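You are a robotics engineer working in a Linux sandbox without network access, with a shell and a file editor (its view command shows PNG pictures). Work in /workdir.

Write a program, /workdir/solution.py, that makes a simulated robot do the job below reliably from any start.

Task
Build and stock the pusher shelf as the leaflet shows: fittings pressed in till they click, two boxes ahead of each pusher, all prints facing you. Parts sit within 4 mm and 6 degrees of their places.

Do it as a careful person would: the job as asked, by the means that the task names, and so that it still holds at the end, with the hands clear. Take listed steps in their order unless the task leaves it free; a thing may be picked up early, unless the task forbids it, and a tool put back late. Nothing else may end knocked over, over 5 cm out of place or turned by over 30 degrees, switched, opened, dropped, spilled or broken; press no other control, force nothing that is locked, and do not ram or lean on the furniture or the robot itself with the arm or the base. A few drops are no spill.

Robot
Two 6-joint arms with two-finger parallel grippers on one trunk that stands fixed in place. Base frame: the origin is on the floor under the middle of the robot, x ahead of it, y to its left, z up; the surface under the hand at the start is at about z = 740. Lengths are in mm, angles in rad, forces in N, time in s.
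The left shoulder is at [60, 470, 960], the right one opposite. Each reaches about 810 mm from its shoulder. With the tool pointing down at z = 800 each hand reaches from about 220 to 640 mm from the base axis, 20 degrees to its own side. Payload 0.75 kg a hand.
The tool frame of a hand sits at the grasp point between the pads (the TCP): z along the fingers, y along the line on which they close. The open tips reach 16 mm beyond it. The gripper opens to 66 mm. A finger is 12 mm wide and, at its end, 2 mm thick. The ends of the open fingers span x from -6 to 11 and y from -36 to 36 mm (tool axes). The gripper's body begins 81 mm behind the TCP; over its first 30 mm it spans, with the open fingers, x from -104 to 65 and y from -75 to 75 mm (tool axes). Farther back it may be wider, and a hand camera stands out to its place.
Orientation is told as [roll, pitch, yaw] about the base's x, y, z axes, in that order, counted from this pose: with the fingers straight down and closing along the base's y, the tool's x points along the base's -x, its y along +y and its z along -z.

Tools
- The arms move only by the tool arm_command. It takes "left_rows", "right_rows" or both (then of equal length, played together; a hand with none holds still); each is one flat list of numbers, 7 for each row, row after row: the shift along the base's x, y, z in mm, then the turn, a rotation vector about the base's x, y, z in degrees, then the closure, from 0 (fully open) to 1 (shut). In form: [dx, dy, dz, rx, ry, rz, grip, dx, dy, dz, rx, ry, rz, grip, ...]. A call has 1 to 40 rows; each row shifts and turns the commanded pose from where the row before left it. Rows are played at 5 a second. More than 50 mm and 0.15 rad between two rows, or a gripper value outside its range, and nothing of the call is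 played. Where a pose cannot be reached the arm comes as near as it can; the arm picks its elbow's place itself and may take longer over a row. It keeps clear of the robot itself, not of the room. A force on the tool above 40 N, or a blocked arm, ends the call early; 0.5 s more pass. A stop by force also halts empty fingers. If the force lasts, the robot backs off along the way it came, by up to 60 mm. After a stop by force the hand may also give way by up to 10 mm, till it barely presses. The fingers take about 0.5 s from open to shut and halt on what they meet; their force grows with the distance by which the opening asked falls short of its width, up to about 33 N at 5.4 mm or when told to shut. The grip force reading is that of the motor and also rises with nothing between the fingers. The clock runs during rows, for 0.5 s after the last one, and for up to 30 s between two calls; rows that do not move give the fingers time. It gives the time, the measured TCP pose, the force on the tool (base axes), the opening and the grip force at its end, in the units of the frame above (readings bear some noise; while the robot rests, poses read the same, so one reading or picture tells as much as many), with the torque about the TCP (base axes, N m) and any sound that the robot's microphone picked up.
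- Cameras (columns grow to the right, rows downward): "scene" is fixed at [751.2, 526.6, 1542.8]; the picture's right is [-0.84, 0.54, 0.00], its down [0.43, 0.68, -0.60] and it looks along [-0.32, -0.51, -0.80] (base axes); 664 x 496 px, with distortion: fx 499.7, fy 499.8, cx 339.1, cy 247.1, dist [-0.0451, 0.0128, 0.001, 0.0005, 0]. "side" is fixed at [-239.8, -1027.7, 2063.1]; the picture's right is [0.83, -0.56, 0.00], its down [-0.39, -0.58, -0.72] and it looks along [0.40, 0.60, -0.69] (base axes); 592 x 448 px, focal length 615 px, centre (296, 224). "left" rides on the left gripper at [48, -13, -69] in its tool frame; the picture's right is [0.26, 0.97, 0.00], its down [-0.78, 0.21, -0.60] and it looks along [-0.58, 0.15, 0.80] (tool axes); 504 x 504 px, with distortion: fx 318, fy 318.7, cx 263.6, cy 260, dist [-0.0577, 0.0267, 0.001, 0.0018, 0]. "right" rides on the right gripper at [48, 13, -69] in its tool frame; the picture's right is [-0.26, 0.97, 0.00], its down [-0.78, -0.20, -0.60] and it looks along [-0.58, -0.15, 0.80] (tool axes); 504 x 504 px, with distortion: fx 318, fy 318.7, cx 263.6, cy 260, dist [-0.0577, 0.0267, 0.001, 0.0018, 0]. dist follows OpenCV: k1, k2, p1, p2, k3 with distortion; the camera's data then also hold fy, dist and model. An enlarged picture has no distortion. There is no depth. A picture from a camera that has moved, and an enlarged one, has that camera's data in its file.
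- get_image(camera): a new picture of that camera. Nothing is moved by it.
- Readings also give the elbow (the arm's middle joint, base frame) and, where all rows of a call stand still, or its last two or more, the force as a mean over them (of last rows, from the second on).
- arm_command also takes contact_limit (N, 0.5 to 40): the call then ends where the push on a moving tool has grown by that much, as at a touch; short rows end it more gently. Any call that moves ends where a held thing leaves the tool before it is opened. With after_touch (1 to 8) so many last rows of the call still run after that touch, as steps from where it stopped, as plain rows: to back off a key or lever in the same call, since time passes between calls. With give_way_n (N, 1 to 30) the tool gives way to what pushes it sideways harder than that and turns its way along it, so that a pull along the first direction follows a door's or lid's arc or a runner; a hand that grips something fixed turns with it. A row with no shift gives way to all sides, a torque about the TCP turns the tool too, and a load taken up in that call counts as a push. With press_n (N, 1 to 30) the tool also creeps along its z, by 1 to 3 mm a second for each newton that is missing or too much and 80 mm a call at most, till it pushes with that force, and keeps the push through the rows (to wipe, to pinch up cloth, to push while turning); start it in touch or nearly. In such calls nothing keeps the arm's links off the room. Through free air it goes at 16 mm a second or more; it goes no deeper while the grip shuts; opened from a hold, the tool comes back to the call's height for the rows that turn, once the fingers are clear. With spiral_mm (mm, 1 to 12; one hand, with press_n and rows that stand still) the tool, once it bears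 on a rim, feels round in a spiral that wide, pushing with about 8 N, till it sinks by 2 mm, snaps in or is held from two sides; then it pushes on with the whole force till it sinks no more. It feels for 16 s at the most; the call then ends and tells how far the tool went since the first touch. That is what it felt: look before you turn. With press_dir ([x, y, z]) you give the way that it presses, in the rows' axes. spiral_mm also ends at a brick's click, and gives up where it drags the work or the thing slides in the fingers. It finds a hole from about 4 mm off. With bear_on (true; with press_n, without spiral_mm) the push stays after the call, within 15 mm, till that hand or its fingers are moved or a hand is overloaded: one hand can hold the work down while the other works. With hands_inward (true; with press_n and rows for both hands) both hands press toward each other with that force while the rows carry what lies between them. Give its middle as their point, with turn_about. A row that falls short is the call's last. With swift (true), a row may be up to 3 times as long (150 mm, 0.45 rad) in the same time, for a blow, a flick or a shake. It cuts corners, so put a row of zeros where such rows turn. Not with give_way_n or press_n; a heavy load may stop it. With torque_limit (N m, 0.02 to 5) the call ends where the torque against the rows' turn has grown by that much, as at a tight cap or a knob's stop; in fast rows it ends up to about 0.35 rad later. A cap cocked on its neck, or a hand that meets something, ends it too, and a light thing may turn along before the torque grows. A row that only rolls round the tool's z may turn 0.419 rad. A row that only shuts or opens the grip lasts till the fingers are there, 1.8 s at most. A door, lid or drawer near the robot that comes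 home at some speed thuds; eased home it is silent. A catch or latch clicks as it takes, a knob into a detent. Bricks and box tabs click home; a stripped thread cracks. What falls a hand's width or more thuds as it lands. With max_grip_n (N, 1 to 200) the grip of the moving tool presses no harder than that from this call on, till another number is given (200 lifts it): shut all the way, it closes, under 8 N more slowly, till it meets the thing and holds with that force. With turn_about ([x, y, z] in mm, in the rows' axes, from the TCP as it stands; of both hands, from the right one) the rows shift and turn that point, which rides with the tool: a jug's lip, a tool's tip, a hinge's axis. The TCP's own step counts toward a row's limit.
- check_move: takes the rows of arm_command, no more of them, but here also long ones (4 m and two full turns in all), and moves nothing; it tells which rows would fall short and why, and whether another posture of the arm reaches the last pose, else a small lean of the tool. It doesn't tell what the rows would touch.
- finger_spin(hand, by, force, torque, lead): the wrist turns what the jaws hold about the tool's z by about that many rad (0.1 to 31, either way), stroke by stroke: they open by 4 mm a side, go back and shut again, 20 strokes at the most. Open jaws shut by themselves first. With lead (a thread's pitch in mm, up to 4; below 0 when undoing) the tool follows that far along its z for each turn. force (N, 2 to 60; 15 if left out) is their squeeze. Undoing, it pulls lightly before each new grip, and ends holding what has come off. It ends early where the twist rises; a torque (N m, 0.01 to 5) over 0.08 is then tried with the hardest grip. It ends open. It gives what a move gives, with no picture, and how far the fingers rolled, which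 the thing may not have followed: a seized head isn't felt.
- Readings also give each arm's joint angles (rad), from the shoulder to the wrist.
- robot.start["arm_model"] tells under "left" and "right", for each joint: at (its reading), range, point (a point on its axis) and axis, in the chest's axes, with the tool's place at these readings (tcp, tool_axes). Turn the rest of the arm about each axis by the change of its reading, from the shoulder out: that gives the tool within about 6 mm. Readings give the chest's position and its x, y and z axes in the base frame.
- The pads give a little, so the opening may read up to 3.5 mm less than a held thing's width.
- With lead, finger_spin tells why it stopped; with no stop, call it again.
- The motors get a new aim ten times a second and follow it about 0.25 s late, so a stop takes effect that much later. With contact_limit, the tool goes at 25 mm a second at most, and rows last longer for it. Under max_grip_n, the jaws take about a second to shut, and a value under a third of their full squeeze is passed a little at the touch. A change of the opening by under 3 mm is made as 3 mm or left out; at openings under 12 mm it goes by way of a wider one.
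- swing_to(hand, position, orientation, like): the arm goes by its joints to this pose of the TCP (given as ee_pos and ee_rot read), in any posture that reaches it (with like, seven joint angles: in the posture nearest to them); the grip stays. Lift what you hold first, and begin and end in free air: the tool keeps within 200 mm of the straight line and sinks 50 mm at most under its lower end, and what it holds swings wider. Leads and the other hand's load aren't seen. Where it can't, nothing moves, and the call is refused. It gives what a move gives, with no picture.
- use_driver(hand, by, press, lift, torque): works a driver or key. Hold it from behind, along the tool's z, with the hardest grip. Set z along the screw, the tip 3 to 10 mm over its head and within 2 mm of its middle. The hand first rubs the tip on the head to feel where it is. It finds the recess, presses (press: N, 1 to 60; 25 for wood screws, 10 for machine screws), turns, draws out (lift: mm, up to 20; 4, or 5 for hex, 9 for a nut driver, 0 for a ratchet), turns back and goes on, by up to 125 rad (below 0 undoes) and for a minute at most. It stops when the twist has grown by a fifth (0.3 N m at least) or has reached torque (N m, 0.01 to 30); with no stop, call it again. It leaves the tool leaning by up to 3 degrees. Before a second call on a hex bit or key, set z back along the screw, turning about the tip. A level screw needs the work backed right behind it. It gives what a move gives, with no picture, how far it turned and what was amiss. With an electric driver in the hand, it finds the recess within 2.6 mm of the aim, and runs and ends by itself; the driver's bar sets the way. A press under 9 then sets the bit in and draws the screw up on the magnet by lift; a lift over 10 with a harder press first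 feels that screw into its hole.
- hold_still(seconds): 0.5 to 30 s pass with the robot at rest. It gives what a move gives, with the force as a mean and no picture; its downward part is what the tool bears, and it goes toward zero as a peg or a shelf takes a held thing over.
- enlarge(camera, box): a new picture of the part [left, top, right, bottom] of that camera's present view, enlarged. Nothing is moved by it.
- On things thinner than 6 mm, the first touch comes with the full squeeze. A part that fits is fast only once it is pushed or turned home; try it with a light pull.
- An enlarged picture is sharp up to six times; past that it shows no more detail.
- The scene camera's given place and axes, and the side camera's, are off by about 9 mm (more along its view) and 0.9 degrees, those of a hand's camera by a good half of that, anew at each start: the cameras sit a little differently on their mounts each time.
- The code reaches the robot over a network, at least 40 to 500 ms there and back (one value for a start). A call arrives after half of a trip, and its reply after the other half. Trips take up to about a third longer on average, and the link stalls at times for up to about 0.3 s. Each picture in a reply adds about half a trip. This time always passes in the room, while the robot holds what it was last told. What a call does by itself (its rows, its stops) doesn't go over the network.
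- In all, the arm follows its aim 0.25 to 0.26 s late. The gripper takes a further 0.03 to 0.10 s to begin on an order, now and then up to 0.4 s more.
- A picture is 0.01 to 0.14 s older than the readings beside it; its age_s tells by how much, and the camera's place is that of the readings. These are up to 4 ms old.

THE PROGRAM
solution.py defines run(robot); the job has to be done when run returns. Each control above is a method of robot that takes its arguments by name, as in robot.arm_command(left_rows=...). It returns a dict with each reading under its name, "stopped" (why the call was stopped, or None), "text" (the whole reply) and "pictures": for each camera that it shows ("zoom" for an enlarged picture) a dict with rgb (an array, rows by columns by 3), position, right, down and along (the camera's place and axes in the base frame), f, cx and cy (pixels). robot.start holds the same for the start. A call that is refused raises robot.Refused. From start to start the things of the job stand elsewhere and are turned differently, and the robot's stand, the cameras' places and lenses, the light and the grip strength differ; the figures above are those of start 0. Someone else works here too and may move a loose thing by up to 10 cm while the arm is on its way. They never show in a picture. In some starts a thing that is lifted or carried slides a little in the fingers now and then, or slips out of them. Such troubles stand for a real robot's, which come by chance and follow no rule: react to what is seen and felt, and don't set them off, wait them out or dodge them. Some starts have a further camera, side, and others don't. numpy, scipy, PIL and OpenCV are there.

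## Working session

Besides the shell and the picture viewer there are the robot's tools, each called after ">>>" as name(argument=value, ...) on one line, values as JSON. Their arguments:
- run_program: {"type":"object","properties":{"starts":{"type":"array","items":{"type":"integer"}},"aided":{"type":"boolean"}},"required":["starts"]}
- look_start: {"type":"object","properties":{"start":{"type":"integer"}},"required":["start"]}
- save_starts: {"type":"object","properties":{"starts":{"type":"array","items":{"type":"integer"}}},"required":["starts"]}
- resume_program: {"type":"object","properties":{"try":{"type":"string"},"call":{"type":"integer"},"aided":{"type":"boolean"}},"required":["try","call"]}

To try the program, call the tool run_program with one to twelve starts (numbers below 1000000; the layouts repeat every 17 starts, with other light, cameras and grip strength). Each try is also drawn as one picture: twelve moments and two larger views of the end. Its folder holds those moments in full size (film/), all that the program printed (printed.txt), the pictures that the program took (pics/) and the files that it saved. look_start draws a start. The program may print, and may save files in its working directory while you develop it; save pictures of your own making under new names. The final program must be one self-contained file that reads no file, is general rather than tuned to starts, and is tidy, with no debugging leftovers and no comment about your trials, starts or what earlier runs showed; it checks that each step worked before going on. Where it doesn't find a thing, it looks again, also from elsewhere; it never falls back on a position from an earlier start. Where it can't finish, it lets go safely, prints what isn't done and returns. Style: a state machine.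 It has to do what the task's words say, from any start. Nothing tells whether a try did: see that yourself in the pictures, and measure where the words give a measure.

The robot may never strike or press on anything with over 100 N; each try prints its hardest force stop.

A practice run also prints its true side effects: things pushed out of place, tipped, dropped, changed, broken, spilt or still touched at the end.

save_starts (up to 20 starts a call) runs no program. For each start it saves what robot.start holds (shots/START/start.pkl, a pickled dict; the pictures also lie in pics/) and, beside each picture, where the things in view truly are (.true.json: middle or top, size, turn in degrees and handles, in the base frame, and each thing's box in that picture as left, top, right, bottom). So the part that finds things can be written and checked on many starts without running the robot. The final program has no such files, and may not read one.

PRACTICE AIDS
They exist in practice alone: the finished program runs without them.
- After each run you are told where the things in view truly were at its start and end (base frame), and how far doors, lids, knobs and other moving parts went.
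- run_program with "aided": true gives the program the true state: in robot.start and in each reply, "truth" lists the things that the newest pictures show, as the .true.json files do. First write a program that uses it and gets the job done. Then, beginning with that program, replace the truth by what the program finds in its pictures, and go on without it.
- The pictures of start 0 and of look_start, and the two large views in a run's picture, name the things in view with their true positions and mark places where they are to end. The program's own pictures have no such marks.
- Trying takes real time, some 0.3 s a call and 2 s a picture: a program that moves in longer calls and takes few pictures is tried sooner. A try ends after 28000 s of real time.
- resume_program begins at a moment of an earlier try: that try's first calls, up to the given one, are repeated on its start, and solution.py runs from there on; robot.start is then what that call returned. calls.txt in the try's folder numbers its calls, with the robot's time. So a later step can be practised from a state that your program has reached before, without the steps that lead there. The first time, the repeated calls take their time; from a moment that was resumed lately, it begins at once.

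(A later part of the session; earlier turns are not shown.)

```bash
cd /workdir; ls; wc -l src/*; cat build.py
```

```text
build.py
dev
lib
mk.sh
pics
runs
shots
solution.py
src
start0
tmp
   162 src/a_geometry.py
   309 src/b_shapes.py
   445 src/c_vision.py
   223 src/d_arm.py
   448 src/e_plan.py
   193 src/f_eyes.py
   535 src/g_job.py
  2315 total
#!/usr/bin/env python3
"""build.py final | dev [extra.py] | resume RUN CALL [extra.py]"""
import sys,glob,pickle,base64,zlib
src=''.join(open(f).read() for f in sorted(glob.glob('/workdir/src/*.py')));a=sys.argv[1:]
if a[0]!='final':
    src+=open('/workdir/dev/log.py').read()
    if a[0]=='resume':
        exec(open('/workdir/dev/lib.py').read());run=rundir(a[1]);n=int(a[2]);C=calls(run);n0=C[0][1].get('n',0)
        S=[s for s in states(run) if s[0]==n];S=S[0] if len(a)<4 or a[3].endswith('.py') else [s for s in S if s[1]==a[3]][0]
        rd={}
        for c in C[:n-n0+1]: rd.update({k:v for k,v in c[2].items() if k!='pictures'})
        start=first_start(run);start={'pictures':{k:dict(p,rgb=np.zeros(p['rgb'].shape,np.uint8)) for k,p in start['pictures'].items()}}
        src+='\nimport zlib as _z\n_RESUME=_pickle.loads(_z.decompress(_b64.b64decode(%r)))\n'%base64.b64encode(zlib.compress(pickle.dumps((*S,start,rd))))
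        print('resume',run,S[:2])
    if a[-1].endswith('.py'): src+='\n'+open(a[-1]).read()
open('/workdir/solution.py','w').write(src)
```

```bash
cd /workdir; cat src/g_job*
```

```text
# --------------------------------------------------------------------------------------------------- job

# How the helper best looks at a part that goes in: azimuth, elevation and distance.
OUTLOOKS = {"fence": (-65, 28, 300), "strip": (-55, 28, 300), "flag": (-50, 28, 330)}
# How high over its seat a fitting may be let go, and how hard a part is pressed in the fingers and under them.
ENTERED = {"track": 4.7, "divider": 3.3, "fence": 6, "strip": 8, "flag": 5}
PRESS_HELD = {"track": 8, "divider": 26, "fence": 26, "strip": 12, "flag": 26}
PRESS_FREE = {**dict.fromkeys(CLICKING, 32), "strip": 12, **dict.fromkeys(BOX_LOOKS, 9)}


class Job:
    """The state machine.  Each state is a method that does one step, checks it and gives the next state."""

    TROUBLES = 25

    def __init__(self, robot):
        self.link = Link(robot)
        self.arms = {side: Arm(self.link, side) for side in SIGN}
        self.world = World(self.arms)
        self.eyes = Eyes(self.link, self.world)
        self.builder, self.helper = self.arms[BUILDER], self.arms[HELPER]
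        self.todo = list(STEPS)
        self.unread = []
        self.plan = self.focus = None
        self.troubles = self.retries = self.presses = 0

    def run(self, state=None):
        state = state or self.calibrate
        while state:
            try:
                state = state()
            except Trouble as trouble:
                print(f"Trouble: {trouble}")
                self.troubles += 1
                state = self.recover if self.troubles < self.TROUBLES + 4 else self.report if state == self.give_up else self.give_up

    # -- moving about

    def move(self, arm, joints):
        """Takes an arm along a free route; the other arm makes room if it has nothing to hold."""
        other = self.arms[OTHER[arm.side]]
        crowded = arm.blocks(joints).gap(other.blocks(), 40) < 40
        route = None if crowded and not other.load else self.world.route(arm, joints)
        if route is None and not other.load:
            self.send_home(other)
            route = self.world.route(arm, joints)
        if route is None:
            raise Trouble(f"the {arm.side} arm has no free way")
        arm.follow(route)

    def send_home(self, arm):
        if abs(arm.joints - HOME[arm.side]).max() > 0.1:
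            route = self.world.route(arm, HOME[arm.side])
            if route is None:
                raise Trouble(f"the {arm.side} arm has no free way home")
            arm.follow(route)

    def hover(self, arm, tool, heights=(70, 95, 120, 150)):
        """Brings the tool to the least height above a pose at which all is clear, with the other arm out of the way."""
        other = self.arms[OTHER[arm.side]]
        if not other.load and arm.blocks(solve_joints(arm.side, tool)).gap(other.blocks(), 60) < 60:
            self.send_home(other)
        options = [solve_joints(arm.side, raised(arm.side, tool, height)) for height in heights]
        gaps = arm.blocks(np.array(options)).gap(self.world.obstacles(), 18)
        self.move(arm, options[gaps.argmax()])

    def tour(self, viewpoints, centre=(0, 0), sides=SIGN):
        """Views from each of these viewpoints, about a centre, that the free arms can take."""
        views = []
        for arm in (self.arms[side] for side in sides if not self.arms[side].load):
            sign = SIGN[arm.side]
            arm.open_to(FULL_OPENING)
            for x, y, *angles in np.array(viewpoints) * [1, sign, sign, 1, 1, sign]:
                joints = self.world.viewpoint(arm, (centre[X] + x, centre[Y] + y, TABLE), *angles)
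                if joints is not None:
                    self.move(arm, joints)
                    views.append(self.eyes.look(arm))
            self.send_home(arm)
        return views

    def missing(self, *kinds):
        """How many things of each kind are needed but not known."""
        needed = Counter(step.kind for step in self.todo if not kinds or step.kind in kinds)
        return needed - Counter(thing.kind for thing in self.world.things if thing not in self.world.built)

    def varied(self, viewpoints):
        """After a trouble, things are looked at from other places than before."""
        return np.array(viewpoints) + self.world.random.normal(0, (25, 25, 15, 5, 15, 10), np.shape(viewpoints)) * (self.troubles > 0)

    def note_prints(self, views, things):
        self.unread += [box for box in things if box.kind in BOX_LOOKS and read_prints(views, box, self.world.things) < 0.5]

    # -- states: getting to know the table

    def calibrate(self):
        """Finds each camera's place on its hand."""
        for arm in self.arms.values():
            arm.offsets = arm.usual_offsets = np.zeros(6)
            arm.rise(max(1040 - arm.tool[Z, 3], 1))
        for arm in self.arms.values():
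            arm.follow([HOME[arm.side]])
        for arm in self.arms.values():
            arm.follow([solve_joints(arm.side, shift(560, 220 * SIGN[arm.side], 1050) @ turn(Y, -45 * DEG) @ TOOL_DOWN)])
            widths = {}
            for opening in (40, 16):
                arm.open_to(opening)
                widths[self.eyes.look(arm)] = arm.width
            if share(calibrate_mount(arm, widths)) < 0.4:
                raise Trouble(f"the {arm.side} camera does not show the fingers clearly")
        return self.survey

    def survey(self):
        """Calibrates the joints on the deck, and finds everything on the table."""
        world, eyes = self.world, self.eyes
        world.things = []
        views = self.tour(self.varied(TABLE_VIEWS))
        sightings = sight_deck(views)
        if not sightings:
            raise Trouble("the deck is not to be seen")
        closer = self.tour(self.varied(DECK_VIEWS), np.median([pose[:2, 3] for pose in sightings.values()], 0))
        views += closer
        world.deck = calibrate_on_deck(self.arms, {**sightings, **sight_deck(closer)})
        world.things = [world.deck]
        eyes.recalibrate(views, (8, 5, 3, 3))
        eyes.find(views, {"stand": 1, **self.missing(*BOX_LOOKS)}, TABLE_REGION)
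        eyes.recalibrate(views, (8, 5, 3, 3))
        world.stand = next((thing for thing in world.things if thing.kind == "stand"), None)
        if world.stand is None or self.missing(*BOX_LOOKS).total() > 1:
            world.stand = None
            raise Trouble("the stand and the boxes are not all to be seen")
        eyes.find_stand_parts(views)
        eyes.find(views, self.missing(), TABLE_REGION)
        corners = join([thing.hull for thing in world.things]).corners()[..., :2]
        world.bounds = np.array([corners.min((0, 1)) - [0, 15], corners.max((0, 1))])
        eyes.find_leaflet(views)
        self.note_prints(views, world.loose)
        return self.search if self.missing() else self.choose

    def search(self):
        """Looks again: around the place where something went wrong, and then all over the table."""
        world, views, known = self.world, [], list(self.world.things)
        if self.focus is not None:
            views = self.tour(self.varied(CLOSE_VIEWS), self.focus, sorted(SIGN, key=lambda side: norm(SHOULDER[side][:2] - self.focus))[:1])
            self.eyes.audit(views)
            self.eyes.find(views, self.missing(), self.focus + [[-230], [230]], toppled=True)
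        if self.missing() or self.focus is None:
            views += self.tour(self.varied(TABLE_VIEWS))
            world.expect_in_stand(self.missing(*IN_STAND))
            self.eyes.audit(views)
            self.eyes.find(views, self.missing(), TABLE_REGION, toppled=True)
        self.note_prints(views, [thing for thing in world.things if thing not in known])
        self.focus = None
        return self.choose

    def read_box(self):
        """Looks squarely at both broad faces of a box whose front is in doubt."""
        box, views = self.plan.thing, []
        arm = self.arms[self.plan.legs[0].side]
        arm.open_to(FULL_OPENING)
        for normal in (box.pose[:3, Y], -box.pose[:3, Y]):
            points = box.middle + 16 * normal + np.outer((-20, 0, 20), box.pose[:3, Z])
            joints = self.world.viewpoint(arm, box.middle, np.arctan2(normal[Y], normal[X]) / DEG + 180, 55, 260, points=points)
            if joints is not None and normal[Z] > -0.5:
                self.move(arm, joints)
                views.append(self.eyes.look(arm))
                self.eyes.confirm(views[-1:], box)
        read_prints(views, box, self.world.things)
        self.unread.remove(box)
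        return self.choose

    # -- states: bringing a part

    def choose(self):
        world, self.plan, self.retries = self.world, None, 0
        if not self.todo or self.troubles >= self.TROUBLES:
            return self.park
        steps = [step for step in self.todo if step.stage == self.todo[0].stage]
        things = [thing for thing in world.loose if thing.kind == steps[0].kind]
        things = [thing for thing in things if thing in world.aboard] or things
        if not things:
            raise Trouble(f"no {steps[0].kind} is known")
        if world.deck_is_placed:
            self.plan = world.plan_part(steps, things)
        else:
            self.plan = world.plan_deck([step for step in self.todo if step.kind == "track"])
        if not self.plan:
            raise Trouble(f"there is no way to go on with the {steps[0].name}")
        return self.read_box if self.plan.thing in self.unread else self.reach

    def reach(self):
        """Brings the fingers to their grip on the thing, looking twice on the way down."""
        thing, (side, grip, _) = self.plan.thing, self.plan.legs[0]
        arm = self.arms[side]

        def goal(height=0.0):
            return shift(z=height) @ (levelled(thing.pose @ grip.pose) if grip.width else thing.pose @ grip.pose)

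        arm.open_to(max(grip.opening, 45))
        self.hover(arm, goal())
        expected = thing.middle
        self.eyes.confirm([self.eyes.look(arm)], thing, afresh=True)
        if norm(thing.middle - expected) > 12:
            raise Trouble(f"the {thing.kind} has been moved")
        arm.open_to(grip.opening)
        arm.go_straight(goal(22))
        if grip.width:
            self.eyes.confirm([self.eyes.look(arm)], thing)
        arm.home_in(goal(20), tolerance=1.5, tries=2)
        arm.go_straight(goal(0.5), 8.0)
        if norm(arm.home_in(goal(), tolerance=1.2)) > 4.5:
            raise Trouble(f"the {side} hand does not get down to the {thing.kind}")
        return self.slide_deck if thing is self.world.deck else self.pick if grip.width else self.drag

    def pick(self):
        side, grip, _ = self.plan.legs[0]
        self.arms[side].take(self.plan.thing, grip)
        self.arms[side].rise(45)
        return self.next_leg()

    def next_leg(self):
        return self.hand_over if len(self.plan.legs) > 1 else self.insert if self.plan.step else self.set_down

    def drag(self):
        """Draws a flat thing along the table under the fingertips."""
        thing, (side, _, poses) = self.plan.thing, self.plan.legs[0]
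        arm = self.arms[side]
        arm.push(6)
        arm.haul(poses[-1] @ invert(poses[0]) @ arm.tool)
        arm.ease()
        arm.rise(70)
        thing.pose = poses[-1]
        self.forget(thing)
        self.plan = None
        return self.search

    def slide_deck(self):
        """Takes the deck's weight, and slides and turns it in short moves, making up for how far it trails."""
        world, deck, (side, grip, poses) = self.world, self.world.deck, self.plan.legs[0]
        arm, gripped = self.arms[side], apply(grip.pose, TIP)
        deck.moves += 1
        arm.open_to(0)
        if not grip.width - 4 < arm.width < grip.width + 4:
            raise Trouble(f"the {side} hand has missed the deck")
        floor = apply(arm.tool, TIP)[Z]
        burden = arm.take_weight()
        for pose in (*poses[2:-1:2], *[poses[-1]] * 4):
            if norm(difference(deck.pose, pose) * [1, 1, 0, 0, 0, 150]) < 6:
                continue
            lead = yaw_of(invert(deck.pose) @ arm.tool @ invert(grip.pose))
            tips = apply(invert(deck.pose) @ arm.tool, TIP)
            if abs(lead) > 28 * DEG or norm(tips - gripped) > 20:
                break
            before = arm.tool
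            arm.go_straight(pose @ shift(*tips[:2], floor + 3) @ turn(Z, lead) @ shift(*-gripped - (0, 0, TABLE)) @ grip.pose, 10.0)
            world.set_local_poses({deck: flattened(arm.tool @ invert(before) @ deck.pose)})
            views = [self.eyes.look(arm)]
            found = self.eyes.measure(views, {**self.eyes.landmarks(views, deck), deck: BORNE}, (40, *FAR))[deck]
            world.set_local_poses({deck: flattened(deck.pose)})
            if found < FOUND:
                break
        arm.aim = arm.aim + burden
        arm.go_straight(shift(z=floor - apply(arm.tool, TIP)[Z]) @ arm.tool, 6.0, free=False)
        arm.let_go(grip.opening - grip.width)
        arm.rise(75)
        self.eyes.confirm([self.eyes.look(arm)], deck, afresh=True)
        return self.choose

    def hand_over(self):
        thing, (giving, taking, *rest) = self.plan.thing, self.plan.legs
        giver, taker = self.arms[giving.side], self.arms[taking.side]

        def goal(distance):
            return thing.pose @ taking.grip.pose @ shift(z=-distance)

        self.move(giver, solve_joints(giver.side, giving.target @ giving.grip.pose))
        taker.open_to(taking.grip.opening)
        self.move(taker, solve_joints(taker.side, goal(65)))
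        self.eyes.confirm([self.eyes.look(taker), self.eyes.look(giver)], thing, afresh=True)
        taker.go_straight(goal(22))
        taker.home_in(goal(22), tolerance=1.5, tries=2)
        taker.go_straight(goal(0), 10.0)
        taker.home_in(goal(0), tolerance=1.2, tries=2)
        taker.take(thing, taking.grip)
        self.plan = self.plan._replace(legs=[taking, *rest])
        giver.let_go(16)
        giver.go_straight(giver.tool @ shift(z=-giving.grip.opening - 25))
        return self.next_leg()

    def set_down(self):
        """Puts the held thing on a free place, or back into the stand."""
        world, thing, (side, _, target) = self.world, self.plan.thing, self.plan.legs[0]
        arm = self.arms[side]
        slot = invert(world.stand.pose) @ target if thing.shape.hull.at(target).gap(world.stand.hull, 1) < 0 else None

        def goal(height):
            return shift(z=height) @ (target if slot is None else world.stand.pose @ slot) @ invert(arm.load.pose)

        self.hover(arm, goal(0), (40, 70, 100))
        if slot is not None:
            views = [self.eyes.look(arm)]
            self.eyes.measure(views, self.eyes.landmarks(views, world.stand), NEAR)
        arm.go_straight(goal(15))
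        arm.home_in(goal(14), tolerance=2.5 if slot is None else 1.0)
        arm.go_straight(goal(-1), 6.0, free=False)
        if (arm.tool - goal(0))[Z, 3] > 8 and self.retries < 5:
            raise Trouble(f"the {thing.kind} does not get down")
        arm.ease()
        arm.let_go(12)
        thing.pose, thing.moves = shift(*(thing.pose - target)[:2, 3]) @ target, thing.moves + 1
        if slot is not None:
            thing.put_on(world.stand, slot)
        arm.rise(75)
        self.eyes.confirm([self.eyes.look(arm)], thing, afresh=True)
        return self.choose

    # -- states: building a part in

    def post_helper(self, thing, poses):
        """Puts the helper's camera where it sees the foot of a thing that is about to take these poses."""
        world = self.world
        corners = thing.shape.hull[:1].at(poses[-1]).corners()[0]
        points = corners[corners[:, Z].argsort()[:4]] + [0, 0, 14]
        tools = poses[[0, -1]] @ invert(thing.pose) @ self.builder.tool
        builder = join([arm_blocks(BUILDER, joints, self.builder.width) for joints in solve_joints(BUILDER, tools)])
        self.helper.open_to(FULL_OPENING)
        joints = world.viewpoint(self.helper, points.mean(0), *OUTLOOKS.get(thing.kind, (-60, 35, 300)), points=points, also=builder)
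        if joints is None:
            raise Trouble(f"the place of the {thing.kind} cannot be watched")
        self.move(self.helper, joints)

    def sight(self, thing, afresh=False):
        """Measures a thing against the deck with both cameras; gives its pose in the deck's frame."""
        views = [self.eyes.look(self.builder), self.eyes.look(self.helper, (thing.middle + thing.pose[:3, 3]) / 2)]
        self.eyes.confirm(views, self.world.deck, thing, afresh=afresh)
        return self.world.on_deck(thing)

    def line_up(self, thing, pose, tolerance):
        """Brings the held thing to a pose over the deck, by sight, till looking again changes little."""
        arm, world = self.builder, self.world

        def is_near(first, second):
            return abs(difference(first, second) * [1, 1, 0.5, 40, 40, 70]).max() < tolerance

        def approach():
            goal = world.deck.pose @ pose @ invert(arm.load.pose)
            gap = difference(arm.tool, goal)
            if norm(gap[:3]) > 6 or norm(gap[3:5]) > 1.2 * DEG:
                arm.go_straight(shift(z=1) @ goal, 12.0)
            arm.home_in(goal, arm.load.pose[:3, 3], 0.9 * tolerance, 6, 0.4)

        approach()
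        for _ in range(3):
            expected, seen = world.on_deck(thing), self.sight(thing)
            if not is_near(seen, pose):
                approach()
            if is_near(seen, pose) or is_near(seen, expected):
                break

    def insert(self):
        """Brings the part over its seat, where the helper watches it."""
        thing, arm, deck = self.plan.thing, self.builder, self.world.deck
        ways = deck.pose @ self.way_in()
        self.hover(arm, ways[0] @ invert(arm.load.pose), (0, 25, 50, 80))
        self.post_helper(thing, ways)
        self.sight(thing, afresh=True)
        self.presses = 0
        return self.stock if thing.kind in BOX_LOOKS else self.fit_in

    def way_in(self):
        return way_in(self.plan.step) @ invert(self.plan.step.seat) @ self.plan.legs[0].target

    def fit_in(self):
        """Lowers a fitting into its pocket and presses it.

        If one end stays on the rim, it is drawn toward the other end; if all of it does, the hand feels for the way in.
        """
        thing, step, arm, deck = self.plan.thing, self.plan.step, self.builder, self.world.deck
        _, low, home = self.way_in()
        clicks, rim = self.link.clicks, DECK_TOP - step.seat[Z, 3]
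        self.line_up(thing, low, 0.9)
        arm.go_straight(shift(*deck.pose[:3, :3] @ (home - low)[:3, 3]) @ arm.tool, 3.0, free=False)
        for attempt in range(3):
            arm.press(PRESS_HELD[thing.kind], arm.load.pose[:3, 3])
            arm.ease()
            if self.link.clicks > clicks:
                self.release(self.plan.legs[0].target)
                return self.step_done
            seen = self.sight(thing)
            half = thing.shape.length * thing.shape.hull.halves[0] * (thing.kind != "flag")
            ends = apply(seen, [-half, half])
            heights = ends[:, Z] - step.seat[Z, 3]
            if (heights.mean() if thing.kind == "track" else heights.max()) < ENTERED[thing.kind]:
                self.release(between(seen, self.plan.legs[0].target, 2)[1])
                return self.press_home if thing.kind in CLICKING else self.check
            if attempt < 2 and heights.min() < rim - 2.5:
                toward = deck.pose[:3, :3] @ unit((ends[heights.argmin()] - ends[heights.argmax()]) * [1, 1, 0])
                arm.push(5)
                arm.haul(shift(*8 * toward) @ arm.tool)
            elif attempt == 0:
                arm.feel_in(10)
            else:
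                break
        raise Trouble(f"the {step.name} does not go in")

    def release(self, seat):
        """Lets go of a fitting and draws back; the leaning strip is first nudged upright, so that it drops home."""
        thing, arm, deck = self.plan.thing, self.builder, self.world.deck
        arm.let_go(5)
        thing.put_on(deck, seat)
        if thing.kind == "strip":
            arm.go_straight(shift(*3 * deck.pose[:3, Y]) @ arm.tool, 4.0, free=False)
        arm.go_straight(arm.tool @ shift(z=-25), 10.0)
        arm.rise(40)

    def stock(self):
        """Pushes the pusher back with the box, and lowers the box behind the fence."""
        thing, arm, world = self.plan.thing, self.builder, self.world
        high, back, down = self.way_in()
        ahead = [box for box in world.built if box.kind == thing.kind]

        def reaches(pose):
            arm.go_straight(world.deck.pose @ pose @ invert(arm.load.pose), 6.0, free=False)
            return world.on_deck(thing)[Z, 3] < pose[Z, 3] + 6

        self.line_up(thing, high, 2.0)
        reaches(back)
        for box in ahead:
            box.put_on(world.deck, shift(y=33) @ self.plan.step.seat)
        for _ in range(3):
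            self.line_up(thing, back, 1.5)
            if reaches(shift(z=-20) @ back) and reaches(down):
                arm.let_go(8)
                thing.put_on(world.deck, self.plan.step.seat)
                for box in ahead:
                    box.put_on(world.deck, shift(y=28) @ self.plan.step.seat)
                arm.rise(45)
                return self.press_home if ahead else self.check
            arm.rise(max(back[Z, 3] - world.on_deck(thing)[Z, 3], 1))
        raise Trouble(f"the {self.plan.step.name} does not go down")

    def press_home(self):
        """Presses a part down with the shut fingertips: till it clicks, or till it stands in its seat."""
        thing, arm = self.plan.thing, self.builder
        self.presses += 1
        top = 10 if thing.kind == "track" else thing.shape.hull.corners()[..., Z].max()
        grip = self.world.touch(BUILDER, thing, (0, 0, top))
        if grip.merit < UNFIT / 2:
            raise Trouble(f"the {thing.kind} cannot be reached to press it")
        arm.open_to(0)
        self.hover(arm, thing.pose @ grip.pose, (35, 60, 90))
        arm.go_straight(shift(z=16) @ thing.pose @ grip.pose, 12.0)
        arm.home_in(shift(z=15) @ thing.pose @ grip.pose, tolerance=1.5, tries=2)
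        clicks = self.link.clicks
        arm.go_straight(thing.pose @ grip.pose, 5.0, free=False)
        arm.press(PRESS_FREE[thing.kind])
        arm.ease()
        arm.rise(60)
        thing.put_on(self.world.deck, between(thing.seat, self.plan.legs[0].target, 2)[1])
        return self.step_done if self.link.clicks > clicks else self.check

    def check(self):
        """Looks at a part that was let go without a click: it is in its seat, is pressed again or is taken up anew."""
        thing, target = self.plan.thing, self.plan.legs[0].target
        self.post_helper(thing, thing.pose[None])
        error = abs(difference(target, self.sight(thing)))
        is_near = error[:2].max() < 3.8 and norm(error[3:]) < 20 * DEG
        height = 0.7 if thing.kind in CLICKING else 2.5
        if is_near and error[Z] < height and norm(error[3:]) < 5.5 * DEG and (thing.kind not in CLICKING or self.presses > 1):
            return self.step_done
        if is_near and self.presses < 3:
            return self.press_home
        print(f"The {self.plan.step.name} is not in its seat.")
        self.troubles += 1
        thing.base = None
        return self.choose

    def step_done(self):
        if self.plan.thing.kind in CLICKING:
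            self.plan.thing.put_on(self.world.deck, self.plan.legs[0].target)
        self.todo.remove(self.plan.step)
        print(f"The {self.plan.step.name} is in.")
        return self.choose

    # -- states: after a trouble, and at the end

    def forget(self, thing):
        """Strikes a part whose place is in doubt off the list; the search begins where it was last."""
        self.focus = thing.middle[:2]
        if thing is not self.world.deck and thing.base is not self.world.stand:
            self.world.things.remove(thing)

    def recover(self):
        """Draws the hands back; a part that is still held is tried again, and then put down."""
        world = self.world
        for arm in self.arms.values():
            if not arm.holding:
                arm.let_go(10)
        for arm in sorted(self.arms.values(), key=lambda arm: arm.holding):
            near = join([thing.hull for thing in world.things if world.holders.get(thing) is not arm]) + TABLE_TOP
            if arm.blocks().gap(near, 25) < 25:
                arm.back_off()
        if world.stand is None:
            return self.calibrate if self.troubles < 4 else self.report
        for thing, arm in world.holders.items():
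            self.retries += 1
            if self.retries > 2 or self.troubles >= self.TROUBLES:
                self.plan = world.plan_put_down(arm)
            return self.next_leg()
        if self.plan:
            self.forget(self.plan.thing)
        self.plan = None
        return self.search if self.troubles < self.TROUBLES else self.park

    def give_up(self):
        """Lowers what is still held till it rests on something, and lets go."""
        for thing, arm in self.world.holders.items():
            arm.send([(0, 0, -10, 0, 0, 0)] * int((thing.hull.corners()[..., Z].min() - TABLE) / 10 + 2), contact_limit=6)
            arm.let_go(12)
            arm.back_off()
        return self.report

    def park(self):
        for arm in self.arms.values():
            self.send_home(arm)
        return self.report

    def report(self):
        print("Not done: " + ", ".join(step.name for step in self.todo) if self.todo else "The shelf is built and stocked.")
        return None


def run(robot):
    Job(robot).run()
```

```bash
cd /workdir; cat src/d_arm.py src/f_eyes.py
```

```text
# -------------------------------------------------------------------------------------------------- arms

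Load = namedtuple("Load", "thing grip pose")
LEVER = np.array([1, 1, 1, 200, 200, 200])


class Link:
    """The robot's controls, with its newest readings and what it has heard."""

    def __init__(self, robot):
        self.robot = robot
        self.readings = dict(robot.start)
        self.clicks = 0

    def call(self, control, **arguments):
        try:
            reply = getattr(self.robot, control)(**arguments)
        except self.robot.Refused as refusal:
            raise Trouble(f"{control} was refused: {refusal}") from refusal
        self.readings.update(reply)
        self.clicks += any(sound in str(reply.get("heard")) for sound in ("snap", "click"))
        return reply


class Arm:
    """One arm.  Its joints and its tool are the true ones: the readings plus the calibrated offsets.

    A joint rests below the motor's aim by its sag, and trails it by its play, so the aim is kept count of.
    """

    SAG = np.array([0, -18, -11, 0, 1, 0]) * 1e-3
    PLAY = np.array([4, 13, 7, 2.5, 1.5, 5]) * 1e-3
    STIFFNESS = np.array([200.0, 265.0, 227.0, 40.0, 37.0, 25.0])

    def __init__(self, link, side):
        self.link, self.side = link, side
        self.offsets = self.usual_offsets = np.zeros(6)
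        self.aim = self.read_joints
        self.closure = 0.0
        self.load = None
        along = unit(np.array([-0.577, 0.1526 * SIGN[side], 0.8024]))
        right = unit(np.array([0.1526 * SIGN[side], 0.577, 0.0]))
        self.mount = make_pose(np.array([right, np.cross(along, right), along]).T, [47.9, -12.7 * SIGN[side], -69.1])

    def reading(self, name):
        return np.array(self.link.readings[f"{self.side}_{name}"], float)

    @property
    def read_joints(self):
        rotation = Rotation.from_euler("xyz", self.reading("ee_rot")).as_matrix()
        return solve_joints(self.side, make_pose(rotation, self.reading("ee_pos")) @ TOOL_DOWN)

    @property
    def joints(self):
        return self.read_joints + self.offsets

    @property
    def lead(self):
        return self.aim - self.read_joints

    @property
    def tool(self):
        return tool_pose(self.side, self.joints)

    @property
    def width(self):
        return float(self.reading("width"))

    @property
    def is_bearing(self):
        return self.reading("contact_force")[Z] > 9

    @property
    def holding(self):
        """Whether the fingers still have the width of their load between them."""
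        return self.load is not None and max(0.6, self.load.grip.width - 4) < self.width < self.load.grip.width + 3

    def blocks(self, joints=None):
        """The arm with its load, now or at other joint angles."""
        joints = self.joints if joints is None else joints
        body = arm_blocks(self.side, joints, self.width)
        return body + self.load.thing.shape.hull.at(tool_pose(self.side, joints) @ self.load.pose) if self.load else body

    def send(self, rows, **options):
        """Plays rows of shifts and turns; a stop, a pose out of reach or a lost load is trouble."""
        for first in range(0, len(rows), 40):
            flat = [float(value) for row in rows[first:first + 40] for value in (*row, self.closure)]
            reply = self.link.call("arm_command", **{f"{self.side}_rows": flat}, **options)
            short, lost = "out of reach" in reply["text"], self.load and not self.holding
            if reply["stopped"] or short or lost or options:
                self.aim = self.read_joints - self.SAG * bool(reply["stopped"])
            if self.load:
                self.load.thing.pose = self.tool @ self.load.pose
            if lost:
                raise Trouble(f"the {self.load.thing.kind} has left the {self.side} hand")
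            if short:
                raise Trouble(f"the {self.side} arm cannot reach that far")
            if reply["stopped"] and not options:
                raise Trouble(f"the {self.side} arm was stopped: {reply['stopped']}")

    def play(self, aims, stride):
        """Moves the motors' aim through joint angles."""
        rows, aims = [], [self.aim, *(np.array(aims) - self.offsets)]
        for first, last in zip(aims, aims[1:]):
            for count in itertools.count(1):
                poses = tool_pose(self.side, np.linspace(first, last, count + 1) + self.SAG)
                steps = difference(poses[:-1], poses[1:])
                if norm(steps[:, :3]).max() <= stride and norm(steps[:, 3:]).max() <= min(0.14, stride / 200):
                    break
            rows += list(steps / [1, 1, 1, DEG, DEG, DEG]) + [np.zeros(6)] * (stride > 30)
        self.aim = aims[-1]
        self.send(rows + [np.zeros(6)] * (1 + (stride > 10)))

    def follow(self, path, stride=45.0, free=True):
        """Moves through joint angles, leading each joint by its play; a free move also corrects the count of the aim."""
        self.offsets = self.usual_offsets + (self.offsets - self.usual_offsets) * np.exp(-norm(path[-1] - self.joints) ** 2)
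        mark, lead, aims = self.joints, np.clip(self.lead, -self.PLAY, self.PLAY), []
        for joints in path:
            moving = abs(joints - mark) > 0.001
            mark, lead = np.where(moving, joints, mark), np.where(moving, np.sign(joints - mark) * self.PLAY, lead)
            aims.append(joints + lead)
        self.play(aims, stride)
        if free:
            self.aim = self.aim - np.clip(0.45 * (path[-1] - self.joints), -stride / 1500, stride / 1500)

    def line_to(self, goal, stride):
        path = solve_joints(self.side, between(self.tool, goal, int(norm(difference(self.tool, goal) * LEVER) / stride) + 1))
        if joint_room(path[1:]).min() < min(-0.15, joint_room(path[0])):
            raise Trouble(f"the {self.side} arm cannot reach that far")
        return path[1:]

    def go_straight(self, goal, stride=20.0, free=True):
        self.follow(self.line_to(goal, stride), stride * 1.2, free)

    def haul(self, goal):
        """Moves the tool in a straight line and keeps up the force that it exerts."""
        self.play(self.line_to(goal, 10.0) + self.lead, 12.0)

    def home_in(self, goal, point=TIP, tolerance=1.0, tries=3, height_weight=0.7):
        """Brings a point of the tool frame, and the yaw, to their goal; gives what is left.

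        Small errors are taken up by the wrist and the shoulder alone, as the other joints stick.  Where the
        tool bears on something, it goes no lower.
        """
        weights, wanted_place = np.array([1, 1, height_weight, 70]), apply(goal, point)
        for attempt in itertools.count():
            if self.is_bearing:
                goal = shift(z=max((apply(self.tool, point) - apply(goal, point))[Z], 0)) @ goal
            error = difference(self.tool @ shift(*point), goal @ shift(*point))[[0, 1, 2, 5]]
            if abs(error * weights).max() < tolerance or attempt == tries:
                if self.is_bearing:
                    self.ease()
                return wanted_place - apply(self.tool, point)
            if norm(error[:2]) > 3:
                change = solve_joints(self.side, goal) - self.joints
            else:
                slopes = jacobian(self.side, self.joints, point)[[0, 1, 2, 5]]
                used, wanted = ([1, 3, 4, 5], [0, 1, 2, 3]) if abs(error * weights)[Z] > 0.7 * tolerance else ([3, 4, 5], [0, 1, 3])
                change = np.zeros(6)
                change[used] = np.linalg.solve(slopes[wanted][:, used], error[wanted])
            self.follow([self.joints + change], 8.0)

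    def rise(self, height):
        self.go_straight(raised(self.side, self.tool, height))

    def back_off(self):
        """Draws an empty hand back along its fingers, and lifts a full one, as far as the joints allow."""
        ways = ((0, 50), (25, 40)) if self.load else ((65, 0), (40, 30), (0, 60))
        goals = [raised(self.side, self.tool @ shift(z=-back), height) for back, height in ways]
        self.go_straight(max(goals, key=lambda goal: min(joint_room(solve_joints(self.side, goal)), -0.05)))

    def push(self, force, point=TIP):
        """Leans on a point with this much more downward force, giving each joint its share."""
        torques = jacobian(self.side, self.joints, point)[Z] * -force / 1000
        self.play([self.joints + self.lead + torques / self.STIFFNESS], 4.0)

    def press(self, limit, point=TIP):
        """Pushes down harder and harder, till something clicks or the force is at its limit."""
        clicks = self.link.clicks
        for _ in range(int(limit / 5) + 2):
            if self.link.clicks > clicks or self.reading("contact_force")[Z] > limit - 2:
                break
            self.push(5, point)

    def take_weight(self):
        """Pulls up till the tips rise, and from then on counts that pull as sag; gives it, to be counted back."""
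        floor = apply(self.tool, TIP)[Z]
        for _ in range(5):
            if apply(self.tool, TIP)[Z] < floor + 2:
                self.push(-4)
        burden = self.lead - np.clip(self.lead, -self.PLAY, self.PLAY)
        self.aim = self.aim - burden
        return burden

    def feel_in(self, force):
        """Feels round for the opening that the load stands on the rim of."""
        self.send([np.zeros(6)], press_n=force, spiral_mm=4, press_dir=[0, 0, -1])

    def ease(self):
        """Takes back the force that the tool exerts."""
        self.play([self.joints], 10.0)

    def open_to(self, width):
        closure = float(np.clip(1 - width / FULL_OPENING, 0, 1))
        if closure != self.closure:
            self.closure = closure
            self.send([np.zeros(6)])

    def take(self, thing, grip):
        """Shuts the fingers on a thing, which they centre and square up between them."""
        self.open_to(0)
        seen = difference(invert(grip.pose) @ shift(*apply(grip.pose, TIP)),
                          invert(self.tool) @ thing.pose @ shift(*apply(grip.pose, TIP)))
        self.load = Load(thing, grip, shift(*TIP) @ twist(seen * [1, 0, 1, 0, 1, 0]) @ shift(*-TIP) @ invert(grip.pose))
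        if not self.holding:
            raise Trouble(f"the {self.side} hand has missed the {thing.kind}")
        thing.base = None

    def let_go(self, play):
        self.load = None
        self.open_to(self.width + play)


# ----------------------------------------------------------------------------------------------- looking

FIXED = np.zeros(6)
ON_TABLE = np.array([4, 4, 0, 0, 0, 0.04])
IN_SLOT = np.array([1.5, 1.5, 1, 0.04, 0.015, 0.015])
BORNE = np.array([6, 6, 3, 0.02, 0.02, 0.12])
ON_DECK = np.array([2.5, 2.5, 2.5, 0.08, 0.04, 0.03])
JOINT_DRIFT = np.array([0.003, 0.003, 0.003, 0.006, 0.006, 0.006])
FAR, NEAR = (26, 16, 9, 5, 3), (18, 12, 12, 8, 5, 3, 3)
FOUND, SURE = 0.3, 0.45

# Viewpoints of the left arm, mirrored for the right: x, y, azimuth, elevation, distance and roll.
DECK_VIEWS = ((0, 0, -10, 45, 380, 25), (0, 0, -85, 48, 340, -20), (0, 0, -125, 58, 350, 0), (0, 0, -45, 70, 330, 40))
CLOSE_VIEWS = ((0, 0, -30, 80, 360, 0), (0, 0, 15, 58, 340, 0), (0, 0, -85, 58, 340, 0))
TABLE_VIEWS = ((370, 60, -25, 78, 370, 0), (560, 60, -35, 62, 400, 0), (330, 330, 0, 80, 400, 0), (600, 340, 0, 68, 410, 0),
               (480, 430, -75, 85, 400, 0), (480, 230, -80, 62, 370, 0), (480, 330, 70, 65, 360, 0))
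TABLE_REGION = np.array([[190.0, -520.0], [850.0, 580.0]])


class Eyes:
    """Takes pictures with the hand cameras and brings the world up to date from them."""

    def __init__(self, link, world):
        self.link, self.world, self.arms = link, world, world.arms

    def look(self, arm, target=None, radius=110.0):
        """A view from where the hand is; with a target, the part around it enlarged."""
        if target is None:
            picture = self.link.call("get_image", camera=arm.side)["pictures"][arm.side]
        else:
            lens = self.link.robot.start["pictures"][arm.side]
            x, y, depth = apply(invert(arm.tool @ arm.mount), target)
            size = min(lens["rgb"].shape[:2])
            half = np.clip(radius * lens["f"] / depth, 45, size / 2)
            column, row = np.clip(np.array([x, y]) * lens["f"] / depth + [lens["cx"], lens["cy"]], half, size - half)
            box = [int(edge) for edge in (column - half, row - half, column + half, row + half)]
            picture = self.link.call("enlarge", camera=arm.side, box=box)["pictures"]["zoom"]
        view, other = View(picture, arm), self.arms[OTHER[arm.side]]
        view.others = arm_blocks(other.side, other.joints, other.width)
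        return view

    def measure(self, views, freedoms, reaches, steady=None):
        """Fits things, each with its freedom, and the drift of the joints, except those of a steady arm.

        Gives the share of each outline that fits.  Nothing is changed if the first thing is not there.
        """
        world, things = self.world, list(freedoms)
        starts = np.array([world.local_pose(thing) for thing in things])
        pivots = np.array([make_pose(start[:3, :3], TIP) if thing in world.holders
                           else shift(*thing.shape.hull.at(start).corners().mean((0, 1))) for thing, start in zip(things, starts)])
        spreads = np.array([FIXED if side == steady else JOINT_DRIFT for side in self.arms] + list(freedoms.values()))
        initial = np.array([arm.offsets - arm.usual_offsets for arm in self.arms.values()] + [FIXED] * len(things))
        free = spreads > 0

        def place(values):
            motions = initial.copy()
            motions[free] = values
            for arm, drift in zip(self.arms.values(), motions):
                arm.offsets = arm.usual_offsets + drift
            for view in views:
                arm = self.arms[view.side]
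                view.pose = tool_pose(arm.side, view.joints + arm.offsets) @ arm.mount
            world.set_local_poses(dict(zip(things, pivots @ twist(motions[2:]) @ invert(pivots) @ starts)))

        around = [thing for thing in world.things if thing not in freedoms]
        match = fit(views, things, place, spreads[free], reaches, around, initial=initial[free], thorough=True)
        shares = {thing: share(match, index) for index, thing in enumerate(things)}
        if shares[things[0]] < FOUND:
            place(initial[free])
        world.set_local_poses({thing: start for thing, start in zip(things[1:], starts[1:])
                               if shares[thing] < (FOUND if thing in world.holders or thing.base else SURE)})
        return shares

    def freedom(self, thing):
        """How far a thing may have shifted and turned; the ends of the clear fence are too faint to tell its slide."""
        world = self.world
        if thing in world.holders:
            _, closing, along = abs(world.local_pose(thing)[:3, :3])
            return np.append((2.5 - 2.1 * closing) * [thing.kind != "fence", 1, 1], 0.04 + 0.04 * closing - 0.025 * along)
        if thing.base is world.stand:
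            return IN_SLOT
        return ON_DECK if thing in world.aboard else ON_TABLE

    def landmarks(self, views, *things):
        """Things, and the others near them that the views show, each with its freedom."""
        hulls = join([thing.hull for thing in things])
        near = [thing for thing in self.world.things if thing.kind != "leaflet" and not (thing.base and thing.kind in BOX_LOOKS)
                and thing.hull.gap(hulls, 80) < 80 and any(view.shows(thing.hull.corners()).any() for view in views)]
        return {thing: FIXED if thing.base and thing not in things else self.freedom(thing) for thing in (*things, *near)}

    def catch(self, views, thing):
        """Tries a thing at several poses near its own, as it may have slid, and keeps the one that fits best."""
        world = self.world
        steady = OTHER[world.holders[thing].side] if thing in world.holders else None
        freedoms = {thing: 1.5 * self.freedom(thing), **{rider: FIXED for rider in world.things if rider.base is thing}}

        def present():
            return world.local_pose(thing), [arm.offsets for arm in self.arms.values()]

        def restore(pose, offsets):
            for arm, own in zip(self.arms.values(), offsets):
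                arm.offsets = own
            world.set_local_poses({thing: pose})

        pose, offsets = best = present()
        least = FOUND
        for slide in thing.shape.slides:
            restore(pose @ shift(*slide), offsets)
            found = self.measure(views, freedoms, FAR, steady)[thing] - 0.09 * slide.any()
            if found > least:
                least, best = found, present()
        restore(*best)

    def confirm(self, views, *things, afresh=False):
        """Measures things among their neighbours; it is trouble if one is not about where it was."""
        shares = dict.fromkeys(things, 0) if afresh else self.measure(views, self.landmarks(views, *things), NEAR)
        doubtful = [thing for thing in things if shares[thing] < SURE]
        for thing in dict.fromkeys(thing.base or thing for thing in doubtful):
            self.catch(views, thing)
        if doubtful:
            shares = self.measure(views, self.landmarks(views, *things), NEAR)
        for thing in things:
            if shares[thing] < FOUND:
                raise Trouble(f"the {thing.kind} is not where it was")

    # -- finding things

    def find(self, views, wanted, region, toppled=False):
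        """Searches a region for things that are not known yet, as many of each kind as are wanted."""
        world, wanted = self.world, Counter(wanted)
        chart = Chart([view.without(world.things) for view in views], *region)
        guesses = [guess for kind, count in wanted.items() for guess in
                   candidates(chart, kind, SHAPES[kind].rests[:None if toppled or kind == "divider" else 1], 2 * count + 2)]
        for merit, thing in sorted(guesses, key=lambda guess: -guess[0]):
            known = join([other.hull for other in world.things if other.kind != "leaflet"])
            if merit > FOUND and wanted[thing.kind] > 0 and thing.hull.gap(known, 5) > -3:
                wanted[thing.kind] -= 1
                world.things.append(thing if thing.kind in BOX_LOOKS else polished(chart.views, thing))

    def audit(self, views):
        """Checks the things that the views show: forgets the parts that are gone, and finds deck and stand anew."""
        world = self.world
        for thing in (world.deck, world.stand, *world.loose):
            shown = [view for view in best_views(views, thing) if view.shows(thing.hull.corners()).mean() > 0.7]
            if len(shown) < 2:
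                continue
            if thing in (world.deck, world.stand):
                self.catch(shown, thing)
                if self.measure(shown, self.landmarks(shown, thing), NEAR)[thing] < SURE:
                    self.follow(views, thing)
            elif self.measure(shown, self.landmarks(shown, thing), NEAR)[thing] * (0.5 + likeness(shown, thing)) < SURE:
                world.things.remove(thing)

    def follow(self, views, base):
        """Looks for the deck or the stand near its old place; what it carries goes along."""
        world = self.world
        chart = Chart(views, base.pose[:2, 3] - 260, base.pose[:2, 3] + 260)
        merit, found = max(candidates(chart, "slab" if base is world.deck else "stand", [np.eye(4)], 3),
                           key=lambda guess: guess[0], default=(0, None))
        if merit > FOUND:
            world.set_local_poses({base: found.pose @ turn(Z, np.pi * (found.pose[:2, X] @ base.pose[:2, X] < 0))})

    def find_stand_parts(self, views):
        """Finds which way round the stand is, by its flag, and what it holds."""
        stand = self.world.stand

        def yellowness(pose):
            card = apply(pose @ IN_STAND["flag"], [(x, 0, z) for x in (-12, 0, 12) for z in (35, 55, 75)])
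            return sum((view.shows(card) & hues(view.image)["yellow"][tuple(view.project(card).astype(int).clip(0, 500).T[::-1])]).sum()
                       for view in views)

        stand.pose = max((stand.pose, stand.pose @ turn(Z, np.pi)), key=yellowness)
        self.world.expect_in_stand(IN_STAND)

    def find_leaflet(self, views):
        """The leaflet's board stands behind the deck; if it is not seen, it is taken to be right behind it."""
        world = self.world
        back, (x, y) = world.deck.hull.corners()[..., X].max(), world.deck.pose[:2, 3]
        chart = Chart([view.without(world.things) for view in views], (x + 60, y - 200), (x + 330, y + 200))
        boards = [Thing("leaflet", on_table(*pose[:2, 3], FACING_ROBOT + wrap(2 * (yaw_of(pose) - FACING_ROBOT)) / 2))
                  for pose in chart.search("leaflet", np.eye(4), 4)]
        guesses = [(share(settle(best_views(views, board, 5), board, reaches=(20, 12, 7, 4, 3))), board) for board in boards]
        guesses = [(found, board) for found, board in guesses if found > 0.45 and board.pose[X, 3] > back]
        world.things.append(max(guesses, key=lambda guess: guess[0])[1] if guesses
                            else Thing("leaflet", on_table(back + 50, y, FACING_ROBOT)))

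    def recalibrate(self, views, reaches):
        things = [thing for thing in self.world.things if thing.kind in ("deck", "stand", *BOX_LOOKS)]
        fit(views, things, *calibration(self.arms, views, things, 0.5), reaches)
        for arm in self.arms.values():
            arm.usual_offsets = arm.offsets
```

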